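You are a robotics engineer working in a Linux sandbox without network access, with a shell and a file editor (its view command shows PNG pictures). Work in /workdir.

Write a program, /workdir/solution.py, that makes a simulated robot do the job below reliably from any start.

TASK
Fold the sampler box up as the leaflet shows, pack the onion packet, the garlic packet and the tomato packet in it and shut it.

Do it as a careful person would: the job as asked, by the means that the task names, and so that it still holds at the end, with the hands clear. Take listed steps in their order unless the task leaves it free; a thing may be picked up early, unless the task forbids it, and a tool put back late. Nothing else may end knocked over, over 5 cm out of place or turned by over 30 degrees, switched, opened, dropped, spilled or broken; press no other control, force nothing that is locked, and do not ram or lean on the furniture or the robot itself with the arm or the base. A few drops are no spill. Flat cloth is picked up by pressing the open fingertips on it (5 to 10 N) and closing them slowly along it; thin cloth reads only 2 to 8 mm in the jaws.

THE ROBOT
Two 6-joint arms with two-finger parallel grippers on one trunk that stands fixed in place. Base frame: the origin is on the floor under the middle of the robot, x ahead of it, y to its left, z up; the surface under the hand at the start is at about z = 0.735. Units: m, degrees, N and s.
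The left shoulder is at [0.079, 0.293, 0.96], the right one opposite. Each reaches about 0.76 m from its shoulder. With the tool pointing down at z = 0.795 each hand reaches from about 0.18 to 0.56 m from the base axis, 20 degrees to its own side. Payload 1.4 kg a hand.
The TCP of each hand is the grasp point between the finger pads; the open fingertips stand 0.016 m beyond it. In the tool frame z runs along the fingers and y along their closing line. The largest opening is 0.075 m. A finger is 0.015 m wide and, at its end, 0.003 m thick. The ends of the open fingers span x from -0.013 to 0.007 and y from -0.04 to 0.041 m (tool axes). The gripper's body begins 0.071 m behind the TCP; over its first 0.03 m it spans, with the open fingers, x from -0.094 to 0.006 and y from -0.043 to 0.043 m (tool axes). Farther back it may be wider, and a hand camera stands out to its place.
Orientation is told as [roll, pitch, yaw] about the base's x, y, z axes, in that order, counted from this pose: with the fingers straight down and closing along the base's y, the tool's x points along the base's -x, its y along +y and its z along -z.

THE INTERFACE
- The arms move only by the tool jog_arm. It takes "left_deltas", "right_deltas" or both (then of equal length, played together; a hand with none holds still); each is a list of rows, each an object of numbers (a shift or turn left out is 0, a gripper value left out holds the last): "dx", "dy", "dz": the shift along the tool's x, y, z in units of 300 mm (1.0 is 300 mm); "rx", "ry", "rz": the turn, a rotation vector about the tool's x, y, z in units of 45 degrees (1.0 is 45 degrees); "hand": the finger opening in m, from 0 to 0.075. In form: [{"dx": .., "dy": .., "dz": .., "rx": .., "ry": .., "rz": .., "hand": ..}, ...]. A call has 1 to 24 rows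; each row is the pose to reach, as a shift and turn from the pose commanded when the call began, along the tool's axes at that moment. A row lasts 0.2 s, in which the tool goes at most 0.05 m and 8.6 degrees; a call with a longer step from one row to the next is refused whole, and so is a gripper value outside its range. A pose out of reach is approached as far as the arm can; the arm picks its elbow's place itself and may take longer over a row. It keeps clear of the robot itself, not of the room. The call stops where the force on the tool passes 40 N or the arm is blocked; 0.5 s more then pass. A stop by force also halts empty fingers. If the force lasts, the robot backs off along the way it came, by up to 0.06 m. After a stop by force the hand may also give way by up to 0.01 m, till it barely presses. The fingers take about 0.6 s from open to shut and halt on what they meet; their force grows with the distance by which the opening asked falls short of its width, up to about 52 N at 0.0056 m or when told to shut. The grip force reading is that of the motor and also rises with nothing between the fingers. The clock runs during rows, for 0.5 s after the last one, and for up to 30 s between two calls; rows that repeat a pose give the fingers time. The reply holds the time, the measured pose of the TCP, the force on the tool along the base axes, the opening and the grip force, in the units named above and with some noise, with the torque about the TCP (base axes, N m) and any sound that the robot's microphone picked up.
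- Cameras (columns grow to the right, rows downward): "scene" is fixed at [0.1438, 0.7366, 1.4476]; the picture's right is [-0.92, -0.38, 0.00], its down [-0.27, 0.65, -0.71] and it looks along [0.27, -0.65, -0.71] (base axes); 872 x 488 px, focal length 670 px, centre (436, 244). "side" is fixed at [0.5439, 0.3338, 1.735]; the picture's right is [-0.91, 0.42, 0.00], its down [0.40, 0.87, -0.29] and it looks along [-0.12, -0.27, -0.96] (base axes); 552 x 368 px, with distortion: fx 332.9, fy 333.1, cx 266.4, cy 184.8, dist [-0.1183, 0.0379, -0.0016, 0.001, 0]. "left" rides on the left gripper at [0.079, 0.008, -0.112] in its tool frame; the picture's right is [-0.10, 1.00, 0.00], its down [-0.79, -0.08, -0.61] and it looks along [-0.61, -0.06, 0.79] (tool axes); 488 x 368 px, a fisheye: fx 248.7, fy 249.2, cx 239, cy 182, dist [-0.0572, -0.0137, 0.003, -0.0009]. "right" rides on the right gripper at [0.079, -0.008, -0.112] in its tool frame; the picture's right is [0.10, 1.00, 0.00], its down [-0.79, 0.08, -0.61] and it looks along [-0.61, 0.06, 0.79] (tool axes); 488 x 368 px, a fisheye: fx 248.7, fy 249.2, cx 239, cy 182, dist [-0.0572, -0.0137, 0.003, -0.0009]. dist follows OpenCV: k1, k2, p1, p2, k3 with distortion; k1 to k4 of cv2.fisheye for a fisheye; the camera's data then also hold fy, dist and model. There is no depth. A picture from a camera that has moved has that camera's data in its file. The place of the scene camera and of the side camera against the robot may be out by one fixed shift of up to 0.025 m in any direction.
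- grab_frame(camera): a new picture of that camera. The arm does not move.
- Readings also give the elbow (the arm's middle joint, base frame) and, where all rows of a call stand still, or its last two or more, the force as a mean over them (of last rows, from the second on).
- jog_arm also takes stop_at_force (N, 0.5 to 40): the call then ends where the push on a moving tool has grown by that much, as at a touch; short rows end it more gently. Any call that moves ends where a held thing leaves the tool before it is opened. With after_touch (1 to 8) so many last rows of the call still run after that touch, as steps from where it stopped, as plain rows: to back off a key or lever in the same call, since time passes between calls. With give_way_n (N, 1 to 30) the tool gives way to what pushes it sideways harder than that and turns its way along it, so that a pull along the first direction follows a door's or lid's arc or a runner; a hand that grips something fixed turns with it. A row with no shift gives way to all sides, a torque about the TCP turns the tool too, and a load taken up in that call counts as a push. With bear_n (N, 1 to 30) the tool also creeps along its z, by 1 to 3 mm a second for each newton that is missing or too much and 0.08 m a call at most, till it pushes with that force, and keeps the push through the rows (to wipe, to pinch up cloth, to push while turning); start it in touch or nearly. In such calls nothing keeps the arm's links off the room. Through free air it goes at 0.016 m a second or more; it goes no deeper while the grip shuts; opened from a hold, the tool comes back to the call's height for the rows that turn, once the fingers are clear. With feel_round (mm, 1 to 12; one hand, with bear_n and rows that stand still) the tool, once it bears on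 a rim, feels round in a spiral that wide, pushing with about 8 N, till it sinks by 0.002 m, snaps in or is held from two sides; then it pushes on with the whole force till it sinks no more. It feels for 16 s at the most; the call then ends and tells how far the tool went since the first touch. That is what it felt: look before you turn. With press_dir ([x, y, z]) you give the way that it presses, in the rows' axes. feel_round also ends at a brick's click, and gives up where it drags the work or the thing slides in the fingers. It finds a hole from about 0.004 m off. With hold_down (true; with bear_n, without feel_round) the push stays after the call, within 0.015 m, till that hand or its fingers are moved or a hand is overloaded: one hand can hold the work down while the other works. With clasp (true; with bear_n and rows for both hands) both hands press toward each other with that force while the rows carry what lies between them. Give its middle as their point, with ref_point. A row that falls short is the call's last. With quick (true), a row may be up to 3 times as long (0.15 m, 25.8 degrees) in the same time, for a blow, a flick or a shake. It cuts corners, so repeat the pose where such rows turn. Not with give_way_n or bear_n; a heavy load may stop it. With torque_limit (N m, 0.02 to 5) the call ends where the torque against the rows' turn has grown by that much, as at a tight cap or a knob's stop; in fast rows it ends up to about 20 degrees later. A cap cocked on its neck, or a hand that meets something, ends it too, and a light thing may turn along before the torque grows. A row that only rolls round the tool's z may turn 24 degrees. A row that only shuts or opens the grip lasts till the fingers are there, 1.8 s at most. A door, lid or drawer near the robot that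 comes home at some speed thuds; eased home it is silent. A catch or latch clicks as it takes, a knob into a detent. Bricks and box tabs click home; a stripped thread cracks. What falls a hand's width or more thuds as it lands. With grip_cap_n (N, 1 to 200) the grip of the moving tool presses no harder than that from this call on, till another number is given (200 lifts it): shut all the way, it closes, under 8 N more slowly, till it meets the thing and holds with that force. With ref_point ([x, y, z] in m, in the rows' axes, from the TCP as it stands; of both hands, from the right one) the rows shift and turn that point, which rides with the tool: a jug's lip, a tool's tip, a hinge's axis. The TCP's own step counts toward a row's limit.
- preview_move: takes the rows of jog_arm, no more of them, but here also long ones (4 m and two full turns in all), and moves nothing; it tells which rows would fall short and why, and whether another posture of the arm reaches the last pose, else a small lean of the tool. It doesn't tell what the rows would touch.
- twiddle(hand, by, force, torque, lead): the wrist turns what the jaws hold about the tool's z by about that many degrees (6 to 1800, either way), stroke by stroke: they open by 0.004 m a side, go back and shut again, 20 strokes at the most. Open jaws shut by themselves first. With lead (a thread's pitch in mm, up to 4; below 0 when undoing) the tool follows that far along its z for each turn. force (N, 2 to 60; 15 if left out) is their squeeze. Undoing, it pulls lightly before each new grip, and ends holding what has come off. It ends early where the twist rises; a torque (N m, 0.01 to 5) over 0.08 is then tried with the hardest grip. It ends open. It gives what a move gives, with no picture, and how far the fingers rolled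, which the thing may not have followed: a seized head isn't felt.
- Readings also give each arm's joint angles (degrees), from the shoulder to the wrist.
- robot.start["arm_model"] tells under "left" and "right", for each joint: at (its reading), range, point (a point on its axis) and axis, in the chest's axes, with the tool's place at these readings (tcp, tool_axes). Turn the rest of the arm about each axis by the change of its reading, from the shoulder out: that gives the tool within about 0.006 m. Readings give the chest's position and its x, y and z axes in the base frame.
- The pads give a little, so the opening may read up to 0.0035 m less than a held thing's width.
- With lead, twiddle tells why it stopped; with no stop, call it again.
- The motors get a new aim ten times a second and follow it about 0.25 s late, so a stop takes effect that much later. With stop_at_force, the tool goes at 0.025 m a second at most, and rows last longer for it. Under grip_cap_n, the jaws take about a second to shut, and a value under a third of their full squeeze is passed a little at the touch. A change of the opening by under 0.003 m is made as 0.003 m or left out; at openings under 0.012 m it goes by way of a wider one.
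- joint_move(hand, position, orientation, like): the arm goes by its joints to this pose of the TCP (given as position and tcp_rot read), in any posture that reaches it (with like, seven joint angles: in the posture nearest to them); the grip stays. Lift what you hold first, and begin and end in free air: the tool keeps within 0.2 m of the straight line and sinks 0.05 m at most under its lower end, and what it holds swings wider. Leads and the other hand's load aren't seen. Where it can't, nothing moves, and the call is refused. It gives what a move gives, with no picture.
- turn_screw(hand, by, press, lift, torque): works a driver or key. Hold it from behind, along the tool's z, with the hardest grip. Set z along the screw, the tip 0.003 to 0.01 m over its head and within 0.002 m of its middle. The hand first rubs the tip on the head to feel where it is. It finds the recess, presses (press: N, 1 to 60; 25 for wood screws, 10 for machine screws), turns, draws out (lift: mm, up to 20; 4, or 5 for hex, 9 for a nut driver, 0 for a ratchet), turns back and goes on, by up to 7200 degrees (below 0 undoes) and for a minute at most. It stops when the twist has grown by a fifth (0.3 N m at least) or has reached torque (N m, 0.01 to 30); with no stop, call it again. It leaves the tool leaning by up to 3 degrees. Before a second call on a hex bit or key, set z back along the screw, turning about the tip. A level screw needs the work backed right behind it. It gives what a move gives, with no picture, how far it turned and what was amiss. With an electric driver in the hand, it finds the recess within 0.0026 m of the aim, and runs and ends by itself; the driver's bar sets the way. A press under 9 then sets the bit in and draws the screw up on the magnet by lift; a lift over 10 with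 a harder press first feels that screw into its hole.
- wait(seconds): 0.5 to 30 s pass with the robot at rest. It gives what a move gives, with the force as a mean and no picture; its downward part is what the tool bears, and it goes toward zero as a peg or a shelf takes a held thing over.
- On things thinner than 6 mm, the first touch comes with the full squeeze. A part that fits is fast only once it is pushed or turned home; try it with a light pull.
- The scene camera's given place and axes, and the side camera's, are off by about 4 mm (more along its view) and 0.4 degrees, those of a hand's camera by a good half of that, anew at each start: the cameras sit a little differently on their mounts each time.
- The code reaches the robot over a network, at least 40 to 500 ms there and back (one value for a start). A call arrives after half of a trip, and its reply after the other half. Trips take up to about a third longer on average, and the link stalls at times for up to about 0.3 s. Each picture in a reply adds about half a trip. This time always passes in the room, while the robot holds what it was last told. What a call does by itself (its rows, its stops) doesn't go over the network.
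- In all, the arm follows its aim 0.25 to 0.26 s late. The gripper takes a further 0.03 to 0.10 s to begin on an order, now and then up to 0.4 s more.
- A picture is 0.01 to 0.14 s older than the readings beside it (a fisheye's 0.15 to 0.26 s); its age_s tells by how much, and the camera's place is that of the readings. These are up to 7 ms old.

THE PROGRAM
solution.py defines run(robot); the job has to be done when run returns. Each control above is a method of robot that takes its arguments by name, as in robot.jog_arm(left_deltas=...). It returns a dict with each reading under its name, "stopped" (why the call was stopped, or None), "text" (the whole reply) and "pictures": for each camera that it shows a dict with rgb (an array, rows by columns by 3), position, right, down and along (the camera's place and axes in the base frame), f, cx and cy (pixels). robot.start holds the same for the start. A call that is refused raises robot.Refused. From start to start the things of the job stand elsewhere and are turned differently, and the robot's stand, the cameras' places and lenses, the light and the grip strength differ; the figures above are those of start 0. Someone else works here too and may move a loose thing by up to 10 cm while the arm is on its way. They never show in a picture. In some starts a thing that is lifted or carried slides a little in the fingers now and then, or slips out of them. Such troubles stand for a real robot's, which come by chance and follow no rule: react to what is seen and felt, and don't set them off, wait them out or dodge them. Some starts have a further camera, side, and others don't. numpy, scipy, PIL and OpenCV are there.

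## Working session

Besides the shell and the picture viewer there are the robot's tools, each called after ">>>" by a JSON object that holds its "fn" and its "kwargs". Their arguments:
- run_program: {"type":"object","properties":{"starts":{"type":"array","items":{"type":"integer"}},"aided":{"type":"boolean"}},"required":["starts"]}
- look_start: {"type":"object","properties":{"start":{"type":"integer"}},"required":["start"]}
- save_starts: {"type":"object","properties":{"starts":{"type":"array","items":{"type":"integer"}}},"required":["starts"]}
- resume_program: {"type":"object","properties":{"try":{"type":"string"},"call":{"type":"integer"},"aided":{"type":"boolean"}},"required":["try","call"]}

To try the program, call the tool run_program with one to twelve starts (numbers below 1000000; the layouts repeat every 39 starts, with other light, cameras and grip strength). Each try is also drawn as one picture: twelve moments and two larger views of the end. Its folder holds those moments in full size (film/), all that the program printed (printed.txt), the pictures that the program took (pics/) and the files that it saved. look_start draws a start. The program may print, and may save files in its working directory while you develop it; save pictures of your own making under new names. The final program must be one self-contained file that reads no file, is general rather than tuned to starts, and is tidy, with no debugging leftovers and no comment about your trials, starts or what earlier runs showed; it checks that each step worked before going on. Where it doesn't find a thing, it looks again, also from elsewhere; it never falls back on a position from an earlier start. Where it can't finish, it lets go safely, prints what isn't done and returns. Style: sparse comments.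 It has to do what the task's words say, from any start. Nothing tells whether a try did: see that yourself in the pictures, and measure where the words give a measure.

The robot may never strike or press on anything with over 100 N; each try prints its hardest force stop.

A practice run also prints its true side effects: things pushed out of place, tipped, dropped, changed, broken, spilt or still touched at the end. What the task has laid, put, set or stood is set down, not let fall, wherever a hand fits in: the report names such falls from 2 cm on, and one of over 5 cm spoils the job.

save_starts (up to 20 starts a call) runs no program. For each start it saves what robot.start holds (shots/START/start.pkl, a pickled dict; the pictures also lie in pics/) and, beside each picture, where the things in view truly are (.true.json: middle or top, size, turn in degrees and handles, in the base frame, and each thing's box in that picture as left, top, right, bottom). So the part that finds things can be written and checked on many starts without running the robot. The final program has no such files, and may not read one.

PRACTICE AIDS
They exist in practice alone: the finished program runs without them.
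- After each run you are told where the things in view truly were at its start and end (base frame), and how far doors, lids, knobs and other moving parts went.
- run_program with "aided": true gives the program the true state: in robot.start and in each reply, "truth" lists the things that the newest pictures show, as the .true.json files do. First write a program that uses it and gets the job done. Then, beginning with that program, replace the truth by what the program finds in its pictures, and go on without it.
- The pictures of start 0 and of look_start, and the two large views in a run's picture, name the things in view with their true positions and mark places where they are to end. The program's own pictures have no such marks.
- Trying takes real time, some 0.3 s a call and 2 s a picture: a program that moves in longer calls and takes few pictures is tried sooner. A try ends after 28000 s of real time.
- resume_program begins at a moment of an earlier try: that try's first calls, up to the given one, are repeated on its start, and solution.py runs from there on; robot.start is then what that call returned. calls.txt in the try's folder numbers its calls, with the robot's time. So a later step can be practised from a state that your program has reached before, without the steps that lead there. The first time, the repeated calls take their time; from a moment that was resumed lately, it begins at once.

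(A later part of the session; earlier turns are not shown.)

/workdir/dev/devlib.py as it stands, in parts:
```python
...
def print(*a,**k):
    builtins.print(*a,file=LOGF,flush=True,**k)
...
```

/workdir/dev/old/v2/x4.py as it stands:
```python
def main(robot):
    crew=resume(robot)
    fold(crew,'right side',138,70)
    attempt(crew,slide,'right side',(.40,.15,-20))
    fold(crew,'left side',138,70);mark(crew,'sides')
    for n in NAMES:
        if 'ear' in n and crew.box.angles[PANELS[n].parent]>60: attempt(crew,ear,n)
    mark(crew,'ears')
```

```bash
cd /workdir/dev; cat d_moves.py e_plan.py
```

```text
# ---------------------------------------------------------------- strokes
# A stroke is a list of Legs. It is laid out for a box at the origin, and begins and ends in free air.

class Leg(list):
    """Ways that are run in one go. `rest`: seconds to stay after them; `finds`: the range in which the opening must
    then lie; `firm`: press harder, by up to that many newtons, until the hand is down."""

    def __init__(self, ways, rest=0, finds=None, firm=0, **options):
        super().__init__(ways)
        self.rest, self.finds, self.firm, self.options = rest, finds, firm, options

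    def moved(self, G):
        return Leg([way.moved(G) for way in self], self.rest, self.finds, self.firm, **self.options)


def leaning(frame, yaw, out=0, side=0):
    """Tool axes for fingers that point down a frame's z, with the hand leaning toward its y and its x."""
    turn = np.radians(yaw)
    return frame[:3, :3] @ axes([-np.tan(np.radians(side)), -np.tan(np.radians(out)), -1], [np.cos(turn), np.sin(turn), 0])


def tipped(R, point, local=TIP):
    return pose(R, point - R @ local)


def standing(R, point, jaw=0.0):
    """Tool pose with the fingertips over a point and the lowest of them at its height."""
    T = tipped(R, point)
    return shifted(T, EZ * (point[2] - carry(T, skin(jaw))[..., 2].min(-1))[..., None])


def fingertip(jaw, finger):
    return TIP + EY * finger * jaw / 2


class Nip:
    """One fingertip stands on the card behind a crease while the other finger draws the panel up toward it."""

    def __init__(self, box, name, R, spot, stand):
        self.box, self.name, self.R, self.stand = box, name, R, stand
        self.C = box.crease(name)
        self.finger, self.foot = -int(np.sign(R[:, 1] @ self.C[:3, 1])), carry(self.C, [spot, -stand, HALF])

    def way(self, jaw, lean, angle, down, inward=0, lift=0, **more):
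        jaw = round(min(jaw, 0.075), 4)
        tip = fingertip(jaw, self.finger)
        T = tipped(rot(self.C[:3, 0], lean) @ self.R, self.foot, tip)
        T[2, 3] += self.foot[2] - carry(T, skin(jaw, self.finger))[:, 2].min()
        force = -down * EZ - inward * self.C[:3, 1]
        return Way(T, jaw, force, self.box.bent({self.name: angle}), tip, torque=self.C[:3, 0] * lift * jaw, **more)

    def stroke(self, lean, lift, legs):
        angle, last, tip = self.box.angles[self.name], legs[-1][-1], fingertip(0.075, self.finger)
        touch = self.way(0.075, lean, angle, 3, 0, 0.4 * lift, speed=0.015)
        opened = Way(tipped(last.T[:3, :3], carry(last.T, last.at), tip), 0.075, -6 * EZ, last.box, tip)
        return [Leg([touch.free(0.014 * EZ)], speed=0.1), Leg([touch, self.way(0.075, lean, angle, 14, 0, 1.5 * lift)], speed=0.08), *legs,
                Leg([opened, touch.but(torque=0, speed=None), touch.free(0.014 * EZ)], speed=0.1, turn=50, squeeze=200)]


def break_crease(box, name, R, spot):
    """A lying panel is caught by its edge, and rises as the hand leans over."""
    depth, long = PANELS[name].depth, name in ('lid flap', 'inner wall')
    nip, ways = Nip(box, name, R, spot, 0.066 - depth), []
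    catch = [nip.way(0.066, -2.6, 0, 14, 2, -5, order=0.057), nip.way(0.066, -2.6, 0, 22, 5, -4, order=0.054)]
    for angle, share in ((5, 0.6), (15, 1), (25, 0.8), (35, 0.3), (43, 0.1)):
        x, z = nip.stand + depth * np.cos(np.radians(angle)), depth * np.sin(np.radians(angle)) - 2 * HALF
        ways.append(nip.way(np.hypot(x, z), np.degrees(np.arctan2(z, x)), angle, 21 - angle / 12, 5, share * (7 if long else 4.5), order=0.054))
    return nip.stroke(-2.3, -3.3, [Leg(catch, squeeze=15 if long else 12, closing=0.015), Leg(ways, turn=18)])


def fold_over(box, name, R, spot, top):
    """The pad gets behind a raised panel, and the closing jaws lay it over unless its edge would jam on the pad."""
    depth, rest, long = PANELS[name].depth, np.radians(box.angles[name]), name in ('lid flap', 'inner wall')
    first = np.interp(box.angles[name], [35, 80], [-0.04, 0.25])
    stand = min(0.05, (0.069 - depth * np.cos(rest - first)) / np.cos(first))
    last = np.arcsin(min(0.66, 0.62 * depth / stand))
    nip, grasp, ways = Nip(box, name, R, spot, stand), depth * np.sin(rest - first) - stand * np.sin(first), []
    for lean in np.linspace(first, last, 5):
        across = np.arcsin(min(0.9, (grasp + stand * np.sin(lean)) / depth))
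        jaw = stand * np.cos(lean) + depth * np.cos(across)
        ways.append(nip.way(jaw, np.degrees(lean), np.degrees(lean + across), 18, 2.5, 1, order=jaw - 0.006))
    legs = [Leg(ways, speed=0.05, turn=20, squeeze=11 if long else 8, closing=0.03)]
    if across > 0.93:
        angle = np.radians(top)
        jaw = (HALF + stand * np.sin(angle) + 0.0035 * np.cos(angle)) / np.sin(angle - last) - 0.001
        final = nip.way(jaw, np.degrees(last), top, 17, 2.5) if stand > 0.8 * depth else ways[-1].but(order=jaw)
        legs.append(Leg([final], rest=3, squeeze=16 if long else 12, closing=0.03))
    return nip.stroke(np.degrees(first), -1.0 * (first < 0), legs)


def nips(stroke, box, name, *more):
    C = box.crease(name)
    return [((side / 40) ** 2 + abs(spot) * 3, stroke(box, name, leaning(C, yaw, 0, side), spot, *more))
            for yaw in (0, 180) for side in (0, -12, 12, -24, 24) for spot in ((0,) if 'wing' in name else (0, -0.02, 0.02))]


def grasp(box, name, point, tilt, flip):
    """Tool pose that has a panel between the pads at a point of the blank, the fingers tilted off the panel's way down."""
    panel = PANELS[name]
    down = -(PANELS[panel.parent] if 'ear' in name else panel).out
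    along = rot(EZ, tilt) @ down
    return box.frames[name] @ pose(axes(along, flip * np.cross(EZ, along)), mm(*point, 0))


def leading(ways, jaws, squeeze, back=(), **options):
    """Take a panel at the first Way, lead it through the others and then through `back`, and let go."""
    def gripping(ways):
        return [way.but(jaw=0.003, order=0) for way in ways]
    first, last = ways[0].free().but(jaw=jaws[0]), [*ways, *back][-1].free().but(jaw=jaws[1])
    return [Leg([first.free(0.04 * EZ)], speed=0.1), Leg([first]), Leg(gripping([first]), 1, (0.001, 0.014), squeeze=squeeze),
            Leg(gripping(ways[1:]), 1 if back else 0, **options), *([Leg(gripping(back))] if back else []),
            Leg([last, last, last.free(0.035 * EZ)], speed=0.1, squeeze=200)]


def twist_ear(box, name, radius, tilts, flip, top):
    side, s, f = PANELS[name].parent, np.sign(PANELS[name].hinge[0]), PANELS[name].out[1]
    ways, states = [], np.linspace((87, box.angles[name], tilts[0]), (87, top, tilts[1]), 9)
    states[0, 0] = max(box.angles[side], 76)
    for lean, angle, tilt in states:
        bent = box.bent({side: lean, name: angle})
        ways.append(Way(grasp(bent, name, (s * 129, f * (65.7 + radius)), s * f * tilt, flip), box=bent))
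    ways[0].box = box
    return leading(ways, (0.036, 0.022), 15, [w for w in ways[::-1] if w.box.angles[name] > 0.6 * top - 5])


def lift_front(box, spot, tilt, flip, upright):
    """The raised inner wall is gripped and carried along until the front wall stands."""
    def way(front, slope, push):
        bent = box.bent({'front wall': front, 'wall top': slope - front, 'inner wall': 0})
        T, F = grasp(bent, 'inner wall', (spot, -155), tilt, flip), bent.frames['front wall']
        return Way(T, force=F[:3, 2] * push, box=bent, at=carry(inv(T) @ F, mm(spot, -116, 0)))
    start = box.angles['front wall']
    ways = [way(front, np.interp(front, [start, start + 20], [max(box.slope('inner wall'), 70), upright]), 5 * (front > start))
            for front in np.linspace(start, 90, 8)]
    return leading(ways, (0.04, 0.035), 25, [way(50, upright - 15, 0)], speed=0.05)


def roll_front(box, spot, side, yaw):
    """One finger pushes the inner wall up, over and down; then the jaws close on both walls."""
    C = box.crease('front wall')
    finger = -int(np.sign(leaning(C, yaw)[:, 1] @ C[:3, 1]))

    def way(front, top, inner, radius, lean, jaw=None, inward=0, down=0, off=0, **more):
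        bent = box.bent({'front wall': front, 'wall top': top, 'inner wall': inner})
        point = carry(bent.frames['inner wall'], mm(spot, -123 - radius, -1.5 - off))
        jaw = round(point[1] + 0.0705, 4) if jaw is None else jaw
        R, tip = rot(C[:3, 0], -lean) @ leaning(C, yaw, 0, side), fingertip(jaw, finger)
        return Way(tipped(R, point, tip), jaw, inward * EY - down * EZ, bent, tip, **more)
    front, top = box.angles['front wall'], box.slope('inner wall') - box.angles['front wall']
    start = way(front, top, 0, 20, 20, 0.05, off=16)
    up = [way(front, top, 0, 20, 20, 0.05), way(62, top + 8, 2, 21, 18, 0.05, 2.5), way(82, max(top + 15, 56), 5, 24, 14, 0.055, 4, 1.5),
          way(89, max(top + 20, 70), 8, 28, 10, 0.055, 4, 4)]
    over = [way(90, 88, 12, 30, 5, 0.055, 2.5, 8), way(90, 90, 32, 31, 0, 0.055, 0.5, 10)]
    shut = [way(90, 90, 55, 32, -1, None, 0, 5, order=0), way(90, 90, 75, 33, -1, None, 0, 2, order=0), way(90, 90, 90, 33, -1, order=0)]
    clear = way(90, 90, 90, 33, 0, 0.03, off=10)
    return [Leg([start.free(0.04 * EZ)], speed=0.1), Leg([start]), Leg(up, speed=0.04), Leg(over, firm=5, speed=0.04),
            Leg([way(90, 90, 36, 31, -1, None, 0.5, 9, order=0.02)], speed=0.04, squeeze=9, closing=0.03),
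            Leg(shut, 1.5, (0.004, 0.013), speed=0.03, squeeze=22), Leg([clear, clear, clear.free(0.045 * EZ)], speed=0.1, squeeze=200)]


# ---------------------------------------------------------------- choosing strokes and places

def other(hand):
    return HANDS[1 - HANDS.index(hand)]


HOLD_AXES = [(0.0, leaning(np.eye(4), yaw)) for yaw in range(0, 360, 45)]
HOLD_AXES += [((lean / 75) ** 2, rot(EZ, way) @ leaning(np.eye(4), yaw, lean))
              for lean in (18, 35) for way in range(0, 360, 45) for yaw in range(0, 360, 45)]


class Task:
    """Strokes that would each do one step, and the spots where the other hand may pin the card meanwhile."""

    def __init__(self, touch, strokes, spots=(), down=0):
        self.name, self.down, self.strokes, costs, keys = touch[0], down, [], [], []
        for cost, legs in strokes:
            ways = [way for leg in legs for way in leg]
            clear = min(hand_off_card(w.box, w.T, w.jaw, touch=touch) for w in ways[1::2])
            if clear > 0.002:
                self.strokes.append(legs)
                costs.append(cost + 0.6 * max(1 - clear / 0.012, 0) ** 2)
                work = [way for leg in legs[2:-1] for way in leg]
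                far = max(work, key=lambda w: gap(ways[1].T, w.T)[1] / 300 + gap(ways[1].T, w.T)[0])
                keys.append([ways[0].free(0.045 * EZ), ways[1], work[len(work) // 4], work[len(work) // 2], far,
                             max(work, key=lambda w: np.linalg.norm(w.force)), ways[-1].free(0.035 * EZ)])
        self.costs, self.rated = np.array(costs), {}
        self.T, self.wrench = (np.array([[getattr(w, k) for w in ways] for ways in keys]) for k in ('T', 'wrench'))
        if keys:
            self.jaw = keys[0][1].jaw
        if keys and down:
            self.find_holds(spots, [w.box for w in keys[0][1:5]])

    def find_holds(self, spots, states):
        R = np.array([R for _, R in HOLD_AXES])
        H = np.concatenate([standing(R, mm(*spot, 3) + TABLE * EZ) for spot in spots])
        costs, hand = np.tile([cost for cost, _ in HOLD_AXES], len(spots)), balls(0)
        flat = [n for n in NAMES if all(abs(b.angles.get(m, 0)) < 4 for b in states for m in lineage(n))]
        clear = np.min([off_card(box, carry(H, hand[:, :3]), hand[:, 3], flat) for box in states], 0)
        self.holds, costs = H[clear > 0.003], (costs + np.maximum(1 - clear / 0.02, 0) ** 2 / 3)[clear > 0.003]
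        self.hold_costs, self.pairs = costs, {}

    def pair_costs(self, i):
        """What each hold costs beside one stroke, by the distance between the two hands."""
        if i not in self.pairs:
            def spheres(T, jaw):
                return np.concatenate([carry(T, balls(jaw)[:, :3]), np.broadcast_to(balls(jaw)[:, 3:], T.shape[:-2] + (20, 1))], -1)
            between = apart(spheres(self.holds, 0), spheres(self.T[i], self.jaw).reshape(-1, 4))
            self.pairs[i] = np.where(between > 0.02, self.hold_costs + np.maximum(1 - between / 0.06, 0) ** 2, np.inf)
        return self.pairs[i]

    def options(self, crew, place, limit=2.5):
        """For the box at a place: (cost, hand, stroke's number, hold) for the best few strokes, cheapest first."""
        G, found = planar(place), []
        for hand, arm in crew.arms.items() if self.strokes else ():
            T = G @ self.T
            near = np.flatnonzero(posture(arm, T)[1].min(1) > 4)
            if not len(near):
                continue
            wrench = (self.wrench[near].reshape(-1, 3) @ G[:3, :3].T).reshape(len(near), -1, 6)
            costs, spheres = exerting(arm, T[near], wrench, self.jaw)
            costs = costs.max(1) + self.costs[near] + crew.table.hindrance(T[near], spheres[:, :, 0], self.jaw)
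            ranks = [k for k in np.argsort(costs)[:6] if costs[k] < limit]
            helper = crew.arms[other(hand)]
            if not self.down:
                parked = limb(helper, crew.parks[helper.name], 0.075)[1]
                found += [(costs[k], hand, near[k], None) for k in ranks if apart(spheres[k], parked).min() > 0.02]
            elif ranks:
                H = G @ self.holds
                spare = np.minimum(posture(helper, H)[1], posture(helper, shifted(H, 0.06 * EZ))[1])
                reach = np.where(spare > 4, np.maximum(1 - spare / 25, 0) ** 2, np.inf)
                for k in ranks:
                    rough = reach + self.pair_costs(near[k])
                    few = np.argsort(rough)[:90:2]
                    few = few[rough[few] + costs[k] < min([limit] + [f[0] + 0.3 for f in found])]
                    if not len(few):
                        continue
                    effort, pinning = exerting(helper, H[few], np.r_[-1.15 * self.down * EZ, 0, 0, 0], 0)
                    between = apart(pinning, np.swapaxes(spheres[k], 0, 1).reshape(2, -1, 4)).min(1)
                    between = np.minimum(between, apart(limb(helper, shifted(H[few], 0.06 * EZ), 0)[1], spheres[k, [0, -1], 0].reshape(-1, 4)))
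                    total = costs[k] + effort + self.hold_costs[few] + np.maximum(1 - between / 0.06, 0) ** 2
                    total += crew.table.hindrance(H[few, None], pinning[:, :1], 0) + np.where(between > 0.02, 0, np.inf)
                    found += [(total[j], hand, near[k], self.holds[few[j]]) for j in np.argsort(total)[:2] if total[j] < limit]
        return sorted(found, key=lambda f: f[0])

    def cost(self, crew, place):
        key = tuple(np.round(place, 3))
        if key not in self.rated:
            self.rated[key] = min([f[0] for f in self.options(crew, place)], default=9)
        return self.rated[key]


def spots(xs, ys):
    return [(x, y) for x in xs for y in ys]


def nip_task(box, name, top):
    box, touch = box.home, [name, PANELS[name].parent]
    if name == 'inner wall':
        box, touch = box.bent({'wall top': 0, name: box.slope(name) - box.angles['front wall']}), touch + ['front wall']
    return Task(touch, nips(break_crease, box.bent({name: 0}), name) if box.angles[name] < 4.5 else nips(fold_over, box, name, top))


def ear_task(box, name):
    rest, radius, strokes = box.angles[name], 1000 * PANELS[name].depth - 11, []
    tops = (125, 90) if 'front' in name else (148, 125, 90)
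    for top, a, b, flip in itertools.product(tops, (-10, 20), (-10, 12, 30), (1, -1)):
        if top == tops[0] or 0.6 * (top - 12) > rest + 20:
            cost = (a / 70) ** 2 + (b / 80) ** 2 + abs(a - b) / 200 + (tops[0] - top) / 60
            strokes.append((cost, twist_ear(box.home, name, radius, (a, b), flip, top)))
    return Task([name], strokes, spots((-60, 0, 60), (-140, -95, -35, 35, 95, 150, 215)), 14)


def lift_task(box):
    strokes = [((tilt / 60) ** 2 + abs(spot) / 300 + (100 - upright) / 80, lift_front(box.home, spot, tilt, flip, upright))
               for spot, tilt, flip, upright in itertools.product((-40, 0, 40), (-25, 0, 25), (1, -1), (85, 100))]
    return Task(['inner wall', 'wall top'], strokes, spots((-45, 0, 45), (-15, 12)), 20)


def roll_task(box):
    strokes = [((side / 40) ** 2 + abs(spot) / 300, roll_front(box.home, spot, side, yaw))
               for spot in (-15, 0, 15) for side in (-15, 0, 15) for yaw in (0, 180)]
    return Task(['inner wall', 'wall top', 'front wall'], strokes, spots((-60, -30, 0, 30, 60), (15, 40)), 18)


def slide_task(box, route):
    """Grip a raised side and lead the box along a row of places."""
    G, strokes = inv(planar(box.place)), []
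    for side, s in SIDES.items():
        name = side + ' side'
        if box.angles[name] > 55:
            boxes = [Box(G @ Box.lying(*place).T, {**box.angles, name: max(86, box.angles[name])}) for place in route]
            for y, tilt, flip in itertools.product((-25, 0, 25), (-25, 0, 25), (1, -1)):
                ways = [Way(grasp(b, name, (s * 129, y), tilt, flip), box=b) for b in boxes]
                strokes.append(((tilt / 70) ** 2 + abs(y) / 300, leading(ways, (0.044, 0.04), 25, speed=0.05, turn=20)))
    return Task(['left side', 'right side'], strokes)


PLACES = np.mgrid[0.31:0.54:0.035, -0.1:0.37:0.045, -180:180:18].reshape(3, -1).T


def shift_to(place, targets):
    step = targets - place
    step[..., 2] = wrap(step[..., 2])
    return step


def route_to(table, box, target):
    """Places along which the box gets to a target without meeting anything, or None."""
    share = np.linspace(0, 1, 9)[:, None]
    least = min(0.018, table.clearance(box, box.place)) - 0.003
    for bow in ((0, 0), (0, 0.04), (-0.03, 0.04), (0.03, 0.04), (0, 0.09), (-0.04, 0.09), (0.04, 0.09), (0, 0.14)):
        route = box.place + share * shift_to(box.place, target) + np.sin(np.pi * share) * [*bow, 0]
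        if table.clearance(box, route).min() >= least:
            return route


def stations(crew, tasks, later=()):
    """Places for the box at which at least one of the tasks goes well, the best for all of them first."""
    places = PLACES[crew.table.clearance(crew.box, PLACES) > 0.022]
    step = shift_to(crew.box.place, places)
    effort, found = np.hypot(step[:, 0], step[:, 1]) + (step[:, 2] / 130) ** 2, []
    for i in np.argsort(effort):
        if found and effort[i] > min(found)[0] - 0.45 * len(tasks) - 0.1 * len(later):
            break
        costs = np.array([task.cost(crew, places[i]) for task in tasks])
        if costs.min() < 1.8:
            total = effort[i] + np.minimum(costs, 1.4).sum() + max(costs.min() - 0.7, 0) * 2
            if not found or total < min(found)[0]:
                total += 0.35 * sum(min(task.cost(crew, places[i]), 1.4) for task in later)
            else:
                total += 0.49 * len(later)
            found.append((total, i))
    return [places[i] for _, i in sorted(found)]
```

```bash
cd /workdir/dev; cat f_crew.py devlib.py x4.py
```

```text
# ---------------------------------------------------------------- getting about

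def facing(arm, point):
    """Axes over a point with y toward the arm's foot and z up."""
    y = unit(np.r_[arm.points[0, :2] - point[:2], 0])
    return pose(np.column_stack([np.cross(y, EZ), y, EZ]), point)


class Crew:
    """Both hands at the table: where things are, and how the arms get about between them."""

    def __init__(self, robot):
        self.rig = Rig(robot)
        self.arms = self.rig.arms
        self.box = self.table = None
        self.extra = np.zeros(3)
        self.parks = {h: pose(rot(EZ, s * 5) @ DOWN, (0.3, s * 0.33, TABLE + 0.24)) for h, s in zip(HANDS, (1, -1))}

    def room_for(self, hand, T, jaw, box=None):
        """Clearance of a hand in free air, from the table's things and from the card."""
        spare, spheres = limb(self.arms[hand], T, jaw)
        low = np.minimum((spheres[..., 9:, :] @ [0, 0, 1, -1]).min(-1) - TABLE - 0.03, (spare - 3) / 800)
        if self.table:
            low = np.minimum(low, self.table.overhead(spheres))
        return low if self.box is None else np.minimum(low, hand_off_card(box or self.box, T, jaw) - 0.008)

    def travel(self, speed=0.25, **goals):
        """Bring hands to Ways in free air, round each other and over the card."""
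        stations, jaws = [], []
        for h, arm in self.arms.items():
            way = goals.get(h) or Way(arm.goal, arm.jaw)
            via = [shifted(T, 0.09 * EZ) for T in (arm.goal, way.T)] + [self.parks[h]]
            q, spare, _ = posture(arm, np.array(via))
            end = arm.reaching(way.T, posture(arm, way.T)[0]) if h in goals else arm.q_goal
            stations.append([arm.q_goal, end] + [v - arm.offset for v in q[spare > 0]])
            jaws.append(max(arm.jaw, way.jaw))
        legs = {}

        def leg(k, i, j):
            if (k, i, j) not in legs:
                arm = self.arms[HANDS[k]]
                T = np.array([arm.fk(q + arm.offset) for q in np.linspace(stations[k][i], stations[k][j], 14)])
                room = self.room_for(HANDS[k], T, jaws[k])
                legs[k, i, j] = limb(arm, T, jaws[k])[1], room.min() >= min(0, room[0], room[-1]) - 0.002
            return legs[k, i, j]
        queue, done = [(0, [(0, 0)])], set()
        while queue:
            cost, route = heapq.heappop(queue)
            if route[-1] in done:
                continue
            if len(route) > 1:
                (A, free_a), (B, free_b) = (leg(k, route[-2][k], route[-1][k]) for k in (0, 1))
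                between = apart(A, B)
                if not (free_a and free_b and between.min() >= min(0.03, between[0], between[-1]) - 0.003):
                    continue
            if route[-1] == (1, 1):
                break
            done.add(route[-1])
            for node in np.ndindex(len(stations[0]), len(stations[1])):
                length = [np.abs(stations[k][node[k]] - stations[k][route[-1][k]]).max() for k in (0, 1)]
                heapq.heappush(queue, (cost + 0.1 + max(length) + 0.2 * sum(length), route + [node]))
        else:
            raise Trouble('no clear way for the arms')
        steps = {h: [] for h in HANDS}
        for arm in self.arms.values():
            arm.lag = LAG.copy()
        for a, b in zip(route, route[1:]):
            span = max(np.abs((stations[k][b[k]] - stations[k][a[k]]) * [0.5, 0.5, 0.4, 0.3, 0.3, 0.3]).max() for k in (0, 1))
            s = np.linspace(0, 1, int(span / speed * 7) + 3)[1:]
            for k, h in enumerate(HANDS):
                jaw = goals[h].jaw if h in goals else self.arms[h].jaw
                steps[h] += [(stations[k][a[k]] + (stations[k][b[k]] - stations[k][a[k]]) * u, jaw, np.zeros(6))
                             for u in s + 0.6 * s * (1 - s) * (2 * s - 1)]
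        self.rig.follow(steps)

    def viewpoint(self, hand, point, roll=0, height=0.17, lean=(0, 0), avoid=None):
        """A pose in easy reach from which a hand's camera has the point well in its picture."""
        arm = self.arms[hand]
        frame = facing(arm, point)
        options = []
        for back in np.arange(0, 0.4, 0.02):
            for out in (0, 12, 24):
                R = leaning(frame, 90 + roll, lean[0] + out, lean[1])
                T = pose(R, point + height * EZ + (back + 0.3 * height - 0.03) * frame[:3, 1])
                options.append((back + out / 300, T))
        T = np.array([T for _, T in options])
        spare, spheres = limb(arm, T, 0.075)
        score = np.minimum(spare, 12) / 20 - [c for c, _ in options] + 10 * np.minimum(self.room_for(hand, T, 0.075), 0)
        if avoid is not None:
            score += 20 * np.minimum(apart(spheres, avoid) - 0.05, 0)
        return Way(T[score.argmax()], 0.075)

    def survey(self):
        """Find the blank, and take from views of it how the arms and cameras truly stand."""
        rig = self.rig
        for h, arm in self.arms.items():
            rig.jump(h, shifted(arm.tool, 0.01 * EZ))
        near = [rig.picture(h) for h in HANDS]
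        self.travel(**{h: Way(self.parks[h], 0.075) for h in HANDS})
        cams = [rig.picture(c) for c in rig.cameras]
        box, score = locate(near + cams, Box.lying(0.4, 0.1, 0), range(-180, 180, 6), 0.6)
        self.box = box
        middle = carry(box.T, mm(0, 50, 0))
        for h in HANDS:
            for roll, height, lean in ((0, 0.2, (0, 0)), (70, 0.13, (5, 15)), (-70, 0.13, (5, -15)), (0, 0.11, (20, 0))):
                park = self.parks[other(h)]
                view = self.viewpoint(h, middle, roll, height, lean, limb(self.arms[other(h)], park, 0.075)[1])
                self.travel(**{h: view, other(h): Way(park, 0.075)})
                cams.append(rig.picture(h))
        box, _ = fit(cams, box, reaches=(24, 16, 10, 6, 4, 3, 2, 2), sway=(0.0015, 0.005), arms=list(self.arms.values()))
        rig.places = {c: cam.T for c, cam in zip(rig.cameras, cams)}
        self.box = box
        return cams

    def look(self, loose=(), hands=HANDS):
        cams = [self.rig.picture(c) for c in (*hands, 'scene')]
        self.box, agree = fit(cams, self.box, loose, reaches=(16, 10, 6, 4, 3, 2))
        return cams

    def approach(self, task):
        """Bring the hands over the start of the best stroke, and aim it by a last look."""
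        tried = 0
        for _ in range(6):
            place = self.box.place
            options = task.options(self, place, 4)[tried:]
            if not options:
                break
            _, hand, i, hold = options[0]
            G, first = planar(place), task.strokes[i][0][0]
            helper = Way(self.parks[other(hand)], 0.075) if hold is None else Way(shifted(G @ hold, 0.06 * EZ))
            self.travel(**{hand: first.moved(G).free(0.045 * EZ), other(hand): helper})
            self.look(hands=[hand])
            d, a = gap(G, planar(self.box.place))
            if d + a / 300 > 0.02:
                continue
            G = planar(self.box.place)
            legs = [leg.moved(G) for leg in task.strokes[i]]
            hold = None if hold is None else Way(G @ hold, 0, -task.down * EZ)
            ways = [way for leg in legs for way in leg]
            if self.rig.allowed(**self.paths(hand, ways[::len(ways) // 25 + 1], hold)):
                return hand, legs, hold
            tried += 1
        raise Trouble('no way to get at the %s' % task.name)

    @staticmethod
    def paths(hand, ways, hold):
        if hold is None:
            return {hand: ways}
        return {hand: ways, other(hand): [hold.but(force=hold.force - w.force * [0.4, 0.4, 0]) for w in ways]}

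    def perform(self, task):
        hand, legs, hold = self.approach(task)
        self.rig.move(**legs[0].options, **self.paths(hand, legs[0], hold and hold.free(0.012 * EZ)))
        for h in self.paths(hand, [], hold):
            self.arms[h].learn()
        if hold:
            self.rig.move(0.08, **{other(hand): [hold.but(force=-3 * EZ, speed=0.015), hold]})
        for leg in legs[1:]:
            self.run(hand, leg, hold)
        clear = {hand: [legs[-1][-1].free(0.015 * EZ), legs[-1][-1].free(0.035 * EZ)]}
        if hold:
            clear[other(hand)] = [hold.free(), hold.free(0.06 * EZ)]
        self.rig.move(0.12, **clear)
        return hand

    def run(self, hand, leg, hold):
        arm, last = self.arms[hand], leg[-1]
        self.extra = self.extra * (1 if leg.firm else 0)
        self.rig.move(**{'speed': 0.06, **leg.options}, **self.paths(hand, [w.but(force=w.force + self.extra) for w in leg], hold))
        for _ in range(4 if leg.firm else 0):
            short = (carry(last.T, last.at) - carry(arm.tool, last.at))[2]
            if short > -0.003:
                break
            self.extra = np.clip(self.extra + 190 * short * EZ, -leg.firm, leg.firm)
            self.rig.move(0.04, **self.paths(hand, [last.but(force=last.force + self.extra)], hold))
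        if leg.rest:
            self.rig.rest(leg.rest)
        if leg.finds and not leg.finds[0] < self.arms[hand].opening < leg.finds[1]:
            raise Trouble('the %s hand missed its grip' % hand)

    def recover(self):
        """Open both hands, draw them off whatever they touch, and make sure of their commanded poses."""
        for h, arm in self.arms.items():
            for step in range(5):
                low = arm.tool[2, 3] < TABLE + 0.13
                with contextlib.suppress(Trouble):
                    if low and step == 0 and 0.0015 < arm.opening < 0.07:
                        self.rig.move(0.08, squeeze=200, **{h: [Way(arm.tool, min(arm.opening + 0.02 + 0.05 * (arm.opening > 0.014), 0.075))] * 2})
                    elif low and step:
                        self.rig.move(0.08, **{h: [Way(arm.tool, arm.jaw).back(0.04)]})
        for _ in range(3):
            with contextlib.suppress(Trouble):
                self.travel(**{h: Way(self.parks[h], 0.075) for h in HANDS})
                break
        for h, arm in self.arms.items():
            if not arm.synced:
                self.rig.jump(h, shifted(arm.tool, 0.01 * EZ))

    def slide(self, target):
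        """Bring the box to a place, or a part of the way there; tells whether there was a way."""
        route = route_to(self.table, self.box, target)
        for count in (9, 6, 4) if route is not None else ():
            task = slide_task(self.box, route[:count])
            if task.options(self, self.box.place):
                hand = self.perform(task)
                self.box = Box.lying(*route[count - 1], self.box.angles)
                self.look(hands=[hand])
                return count
        return 0

    def prepare(self, tasks, later=()):
        """The task that goes best, after the box has been brought to where one goes well."""
        for good in (0.9, 1.3, 1.8, 2.5):
            best = min(tasks, key=lambda task: task.cost(self, self.box.place))
            if best.cost(self, self.box.place) < good:
                break
            for target in stations(self, tasks, later)[:12]:
                if np.abs(shift_to(self.box.place, target) * [1, 1, 0.003]).max() > 0.012 and self.slide(target):
                    break
        return best


import pickle,builtins,time
SHORT={'left side':'LS','right side':'RS','left back ear':'LB','right back ear':'RB','left front ear':'LF','right front ear':'RF','front wall':'F','wall top':'T','inner wall':'I','back wall':'B','lid':'L','left lid wing':'LW','right lid wing':'RW','lid flap':'P'}
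TRUTH={}
I=lambda v:','.join(str(int(round(x))) for x in v)
def tangles(): return {n:TRUTH['sampler box '+n]['now'] for n in SHORT if 'sampler box '+n in TRUTH}
def tbox():
    t=TRUTH['sampler box'];return Box.lying(*t['centre'][:2],t['yaw'],{**dict.fromkeys(SHORT,0.),**tangles()})
def astr(a): return ' '.join(f'{SHORT[k]}{round(v)}' for k,v in a.items() if abs(v)>=1)
def show(rig,tag,hands=HANDS):
    b=TRUTH.get('sampler box')
    print(tag,astr(tangles()),'|',b and I(list(np.array(b['centre'])*1000)+[b['yaw'],b['tilt']]),*['%s e%s'%(h[0].upper(),I((rig.arms[h].tool-rig.arms[h].goal)[:3,3]*1000)) for h in hands])
LOG=[];CAMS=[]
_take=Rig.take
def take(self,reply):
    r=_take(self,reply)
    TRUTH.update({t['name']:t for t in reply.get('truth',[])})
    LOG.append(dict(r={k:v for k,v in reply.items() if k not in('pictures',)},arms={h:dict(q=a.q,qc=a.q_cmd,qg=a.q_goal,way=a.way,w=a.wrench,tool=a.tool,goal=a.goal) for h,a in self.arms.items()}))
    return r
Rig.take=take
_picture=Rig.picture
def picture(self,camera):
    c=_picture(self,camera)
    CAMS.append(dict(name=camera,T=c.T.copy(),links=c.links,mount=getattr(c,'mount',None),truth=dict(TRUTH),t=self.reply['t']))
    return c
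Rig.picture=picture
LOGF=open('log.txt','w')
def print(*a,**k):
    builtins.print(*a,file=LOGF,flush=True,**k)
def run(robot):
    import traceback
    np.set_printoptions(precision=1,suppress=True,linewidth=200)
    TRUTH.update({t['name']:t for t in robot.start.get('truth',[])})
    try: main(robot)
    except Exception: print(traceback.format_exc()[-900:])
    finally: pickle.dump((dict(robot.start,pictures=None),LOG,CAMS),open('log.pkl','wb'))
def resume(robot):
    crew=Crew(robot);d=STATE
    for h,arm in crew.arms.items(): arm.offset,arm.seat=np.array(d[h][0]),np.array(d[h][1])
    crew.rig.places={k:np.array(v) for k,v in d['places'].items()};crew.box=Box.lying(*d['place'],d['angles'])
    if gap(crew.arms['left'].tool,crew.arms['right'].tool)[0]<.3: crew.recover()
    else:
        for h,arm in crew.arms.items(): crew.rig.jump(h,shifted(arm.tool,.01*EZ))
    return crew
def mark(crew,tag):
    d={h:(a.offset.tolist(),a.seat.tolist()) for h,a in crew.arms.items()};d.update(places={k:v.tolist() for k,v in crew.rig.places.items()},place=crew.box.place.tolist(),angles={k:float(v) for k,v in crew.box.angles.items()})
    open('state_%s.py'%tag,'w').write('STATE=%r\n'%d);print('mark',tag,'t',crew.rig.reply['t'])
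_approach=Crew.approach
def approach(crew,task):
    t0=time.process_time();hand,legs,hold=r=_approach(crew,task);Rb=crew.box.T[:3,:3];T=legs[1][0].T;crew.before=tangles()
    print('>',task.name,hand,'z',I(T[:3,2]@Rb*100),'x',I(T[:3,0]@Rb*100),'hold',hold and I(carry(inv(crew.box.T)@hold.T,TIP)*1000),'err',I((crew.box.place-tbox().place)*[1e3,1e3,1]) if TRUTH else '','t',crew.rig.reply['t'],'cpu %.1f'%(time.process_time()-t0))
    return r
Crew.approach=approach
_run=Crew.run;VERBOSE=[1]
def run_leg(crew,hand,leg,hold):
    n=len(LOG)
    try: _run(crew,hand,leg,hold)
    finally:
        arm,w,Rb=crew.arms[hand],leg[-1],crew.box.T[:3,:3];now=tangles()
        snd=[l for e in LOG[n:] for l in e['r']['text'].splitlines() if 'sound' in l]
        if VERBOSE[0] or snd: print('   jaw %.1f/%.1f'%(arm.opening*1e3,w.jaw*1e3),'e',I((carry(arm.tool,w.at)-carry(w.T,w.at))@Rb*1e3),'F',I(arm.force@Rb),'x',I(crew.extra@Rb),'lag',round(gap(arm.seen,arm.cmd)[0]*1e3),astr({k:v for k,v in now.items() if abs(v-crew.before.get(k,0))>2}),*snd)
Crew.run=run_leg
def true_table(edge,far=.66):
    t=TRUTH.get('packet tray') or dict(centre=TRUTH['garlic packet']['centre'],yaw=TRUTH['garlic packet']['yaw']-90)
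    P=(np.stack([Plan.X,Plan.Y,Plan.X*0],-1)-t['centre'])@rot(EZ,t['yaw'])
    return Table(edge,(abs(P[...,0])<.067)&(abs(P[...,1])<.147),Plan.X>far)
_slide=Crew.slide
def slide_(crew,target):
    v=VERBOSE[0];VERBOSE[0]=0;r=_slide(crew,target);VERBOSE[0]=v;crew.box=crew.box.bent(tangles())
    if r: print('  slid',r,I(target*[1e3,1e3,1]),'->',I(tbox().place*[1e3,1e3,1]))
    return r
Crew.slide=slide_
def do(crew,tasks,verbose=1,later=()):
    ok=True
    try:
        t0=time.process_time();task=crew.prepare(tasks,later);VERBOSE[0]=verbose
        if time.process_time()-t0>3: print('  planning %.0f s'%(time.process_time()-t0))
        crew.perform(task)
    except Trouble as e: print('!',str(e)[:110],astr(tangles()));crew.recover();ok=False
    crew.box=crew.box.bent(tangles());show(crew.rig,'  =',[]);return ok
def fold(crew,names,top,goal,tries=5,verbose=0):
    for k in range(tries):
        todo=[n for n in names if crew.box.slope(n)<goal]
        if todo: do(crew,[nip_task(crew.box,n,top) for n in todo],verbose)
def ears(crew,goal=60):
    for k in range(6):
        todo=[n for n in NAMES if 'ear' in n and crew.box.angles[n]<goal]
        if todo: do(crew,[ear_task(crew.box,n) for n in todo],0)

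def main(robot):
    crew=resume(robot);crew.rig.picture('scene');crew.table=true_table(.217)
    fold(crew,['left side','right side'],160,81,4,0);mark(crew,'sides')
    ears(crew,60);mark(crew,'ears')
    fold(crew,['inner wall'],145,55,4);mark(crew,'inner')
    if do(crew,[lift_task(crew.box)],0,[roll_task(crew.box.bent({'front wall':40,'wall top':38}))]): mark(crew,'lift');do(crew,[roll_task(crew.box)]);mark(crew,'roll')
```

```bash
cd /workdir; ls runs | tail -5; cat runs/043_start11/log.txt; ls runs/043_start11 runs/043_start11/film; grep -n -E "581\.8|651\.9|553\.4" runs/043_start11/calls.txt; ls start0 start0/pics
```

```text
039_start11
040_start11
041_start11
042_start11
043_start11
> right side left z 20,21,-96 x -4,98,20 hold None err 7,2,0 t 185.2 cpu 0.2
  = LS76 RS83 | 422,142,736,-18,0
> left side left z 7,0,-100 x 0,100,0 hold None err 6,2,0 t 206.4 cpu 0.2
  slid 9 415,170,0 -> 420,162,0
> left side left z -22,-21,-95 x 5,-98,20 hold None err 4,5,0 t 230.7 cpu 0.2
  = LS85 RS83 LB-5 LF-5 | 417,163,736,0,0
mark sides t 247.4
> left back ear left z 12,-34,-93 x 6,-94,35 hold 60,-140,4 err 5,5,0 t 253.8 cpu 0.2
  = LS85 RS83 LB82 LF-5 F-1 | 417,164,737,0,0
> left front ear left z 7,-17,-98 x 10,98,-17 hold 60,-140,5 err 8,-2,-1 t 286.6 cpu 0.2
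  = LS85 RS83 LB82 LF69 | 417,164,737,0,0
> left side left z -6,-42,-90 x -3,91,-42 hold None err 4,4,0 t 321.2 cpu 0.2
  slid 9 310,170,0 -> 300,179,0
  planning 4 s
> right back ear left z -12,-34,-93 x -3,94,-34 hold 0,-140,2 err 1,4,0 t 342.0 cpu 0.2
  = LS85 RS83 LB82 RB70 LF69 | 300,179,737,0,0
> left side left z -7,0,-100 x 0,100,0 hold None err 3,4,0 t 374.2 cpu 0.2
  slid 9 345,170,-36 -> 340,169,-35
> right front ear right z -12,34,-93 x -3,-94,-34 hold 60,215,2 err 5,8,-1 t 400.9 cpu 0.2
  = LS85 RS82 LB82 RB70 LF69 RF48 | 340,169,737,-36,0
> left side left z -7,0,-100 x 0,-100,0 hold None err 3,4,0 t 428.1 cpu 0.2
  slid 9 345,170,-54 -> 340,163,-53
> right front ear right z 12,23,-97 x 75,62,24 hold -60,215,2 err 2,6,1 t 450.9 cpu 0.2
  = LS85 RS82 LB82 RB70 LF68 RF69 | 340,163,737,-53,0
mark ears t 475.1
> left side left z 7,0,-100 x 0,-100,0 hold None err 5,1,0 t 483.0 cpu 0.2
  slid 9 380,170,-36 -> 382,163,-37
> inner wall left z 0,3,-100 x -100,0,0 hold None err 6,0,0 t 502.6 cpu 0.2
  = LS85 RS82 LB82 RB69 LF68 RF68 T6 | 383,162,737,-37,0
> inner wall left z 0,4,-100 x -100,0,0 hold None err 5,1,0 t 517.6 cpu 0.1
  = LS85 RS82 LB82 RB69 LF68 RF68 T20 I2 | 386,166,737,-37,0
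> inner wall left z 0,4,-100 x -100,0,0 hold None err 6,1,0 t 531.7 cpu 0.2
! stopped in row 6 (left hand): the held thing left the tool; the commanded pose is now the measured one LS85 RS82 LB82 RB69 LF72 RF74 T118 I9
  = LS85 RS82 LB82 RB69 LF68 RF68 F1 T62 I4 | 404,186,736,-36,0
mark inner t 553.4
> inner wall right z 0,34,-94 x -100,0,0 hold -45,12,3 err 4,3,0 t 559.7 cpu 0.4
  = LS74 RS73 LB82 RB69 LF69 RF69 F40 T34 | 404,186,736,-36,0
mark lift t 581.8
> left side left z 7,0,-100 x 0,-100,0 hold None err 5,3,0 t 586.3 cpu 0.2
  slid 9 380,125,-36 -> 378,125,-36
> inner wall right z 0,34,-94 x 100,0,0 hold -30,40,5 err 3,5,0 t 609.1 cpu 0.2
   jaw 50.0/50.0 e -1,-1,1 F 0,1,3 x 0,0,0 lag 5 LS81 LF74 T37
   jaw 55.8/55.0 e -4,13,7 F -1,-10,3 x 0,0,0 lag 10 RS82 LF106 RF108 F92 T64 I9
   jaw 55.8/55.0 e -7,2,-1 F 0,-3,13 x 0,0,-3 lag 58 RS86 LF96 RF91 F91 I89
   jaw 38.7/34.5 e -9,-4,-26 F -1,-8,1 x 0,0,0 lag 14 RS86 LF89 RF89 F87 T52 I83
   jaw 36.7/10.0 e -7,9,-10 F -2,12,-3 x 0,0,0 lag 18 RS86 LF89 RF89 F87 T42 I96
! the right hand missed its grip LS85 RS86 LB81 RB69 LF89 RF89 F87 T42 I96
  = LS84 RS87 LB81 RB68 LF83 RF89 F88 T38 I58 P1 | 360,95,737,-34,0
mark roll t 651.9
runs/043_start11:
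calls.txt
film
film.png
log.pkl
log.txt
pics
printed.txt
solution.py
state_ears.py
state_inner.py
state_lift.py
state_roll.py
state_sides.py

runs/043_start11/film:
00_170s.png
01_195s.png
02_220s.png
03_254s.png
04_303s.png
05_338s.png
06_390s.png
07_428s.png
08_483s.png
09_532s.png
10_587s.png
11_652s.png
295:295 553.4 s joint_move
312:312 581.8 s jog_arm
352:352 651.9 s joint_move
start0:
pics

start0/pics:
000_left.json
000_left.png
000_right.json
000_right.png
000_scene.json
000_scene.png
000_side.json
000_side.png
```

View /workdir/start0/pics/000_scene.png

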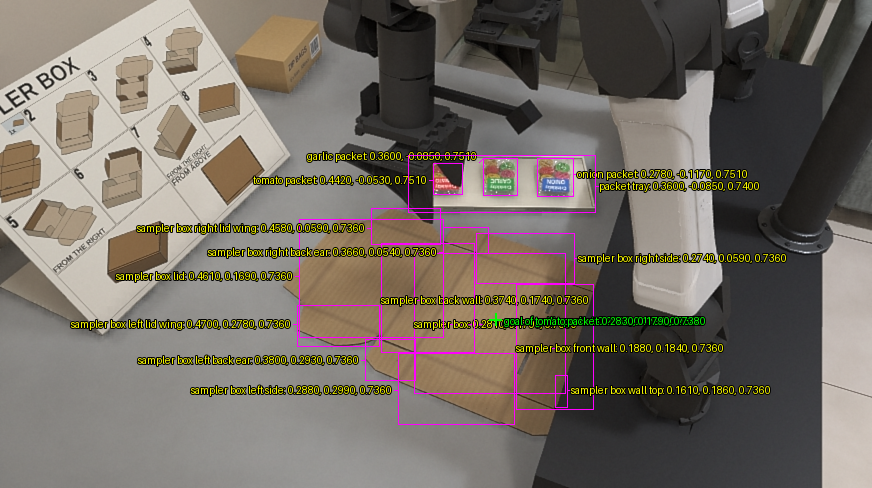

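```bash
cd /workdir/runs; for r in 03[3-9]* 04[0-2]*; do echo == $r; grep -E "I[0-9]{2,3}" $r/log.txt | cut -c1-150 | tail -7; done; grep -l -i click */log.txt
```

```text
== 033_start11
== 034_start11
== 035_start11
== 036_start11
== 037_start11
== 038_start11
   jaw 56.5/60.6 e 2,-2,2 F 0,-7,15 lag 86 T22 I14
   jaw 55.8/60.6 e -2,-3,1 F 0,-8,14 lag 81 T28 I16
   jaw 55.5/55.7 e -1,-2,0 F 1,-4,20 lag 91 T51 I15
   jaw 39.8/43.1 e 2,-1,-1 F -1,-4,21 lag 90 T89 I15
== 039_start11
== 040_start11
== 041_start11
   jaw 55.3/55.0 e -2,-6,0 F -2,-8,17 x 2,0,-1 lag 82 LS90 RS91 LF95 RF108 F74 T89 I20
   jaw 35.5/31.0 e -2,-2,7 F -3,-1,20 x 3,1,-6 lag 70 LS84 RS92 LF89 RF109 F88 T18 I100
   jaw 32.3/23.8 e -1,2,14 F -6,2,18 x 3,0,-6 lag 65 LS84 RS92 LF93 RF108 F91 T11 I108
   jaw 29.0/10.0 e -1,9,27 F -2,4,9 x 0,0,0 lag 20 LS84 RS92 LF93 RF107 F91 T13 I107
! the right hand missed its grip LS84 RS92 LB81 RB80 LF93 RF107 F91 T13 I107
  = LS81 RS75 LB81 RB80 LF82 RF81 F52 T39 I64 | 383,122,736,-36,0
== 042_start11
   jaw 56.3/55.0 e -1,-4,-1 F 0,-2,14 x 0,-1,-1 lag 71 LS91 RS90 LF104 RF89 F77 T92 I15
   jaw 33.0/31.0 e -1,-1,6 F -7,-4,16 x 1,0,-6 lag 73 LS92 RS88 LF104 RF89 F87 T33 I89
   jaw 27.0/23.8 e 0,0,12 F -7,-3,15 x 1,-2,-6 lag 65 LS92 RS88 LF102 RF96 F91 T19 I109
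   jaw 20.8/10.0 e 1,4,23 F 0,2,12 x 0,0,0 lag 36 LS92 RS88 LF98 RF94 F91 T23 I114
! the right hand missed its grip LS92 RS88 LB80 RB68 LF98 RF94 F91 T23 I114
  = LS79 RS84 LB80 RB68 LF82 RF83 F52 T41 I66 | 401,123,737,18,0
```

```bash
cd /workdir/runs/043_start11; python3 -c "
import pickle
s,L,C=pickle.load(open('log.pkl','rb'))
t=[e for e in L if 'truth' in e['r']][-1]['r']['truth']
for x in t:
    if any(k in x['name'] for k in ('inner','wall top','front wall')) or x['name']=='sampler box': print(x)
print(L[-8]['r']['text'])
"; cat printed.txt | head -40
```

```text
{'name': 'sampler box', 'centre': [0.36, 0.095, 0.737], 'size': [0.193, 0.138, 0.003], 'yaw': -34.0, 'tilt': 0, 'foot_top_z': [0.735, 0.738]}
{'name': 'sampler box inner wall', 'centre': [0.315, 0.028, 0.792], 'handles': [[0.322, 0.039, 0.801]], 'moves': 'turns', 'axis': [-0.83, 0.56, 0.0], 'pivot': [0.304, 0.012, 0.779], 'now': 57.9, 'shut_open': [90.0, 0.0]}
{'name': 'sampler box wall top', 'centre': [0.304, 0.012, 0.776], 'moves': 'turns', 'axis': [-0.83, 0.56, 0.0], 'pivot': [0.304, 0.013, 0.773], 'now': 38.1, 'shut_open': [90.0, 0.0]}
t: 638.4
left_position: [0.4342, 0.2249, 0.8885]
left_tcp_rot: [-26.5, 15.8, -3.3]
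left_force: [0.3, 0.9, -0.3]
left_wrist_torque: [0.0, -0.02, 0.0]
left_opening: 0.0
left_grip_force: 36.9
left_joint angles: [0.7, 53.5, 0.0, 56.4, 87.2, 64.2, -2.8]
left_elbow: [0.292, 0.2969, 1.117]
right_position: [0.3505, 0.0795, 0.7608]
right_tcp_rot: [-0.3, 0.8, 147.1]
right_force: [-0.1, 1.5, -0.6]
right_wrist_torque: [-0.01, 0.0, 0.0]
right_opening: 0.0285
right_grip_force: 4.3
right_joint angles: [58.1, 57.9, 0.0, 69.2, 52.7, 90.8, -89.0]
right_elbow: [0.1891, -0.0931, 1.0998]
right joints allow a turn about the tool's z of: [210.0, -20.0]
chest position: [-0.0001, -0.0, 0.9599]
chest axes: [[1.0, 0.0, 0.0], [0.0, 1.0, 0.0], [0.0, 0.0, 1.0]]
stopped in row 2 (right hand): the held thing left the tool; the commanded pose is now the measured one
```

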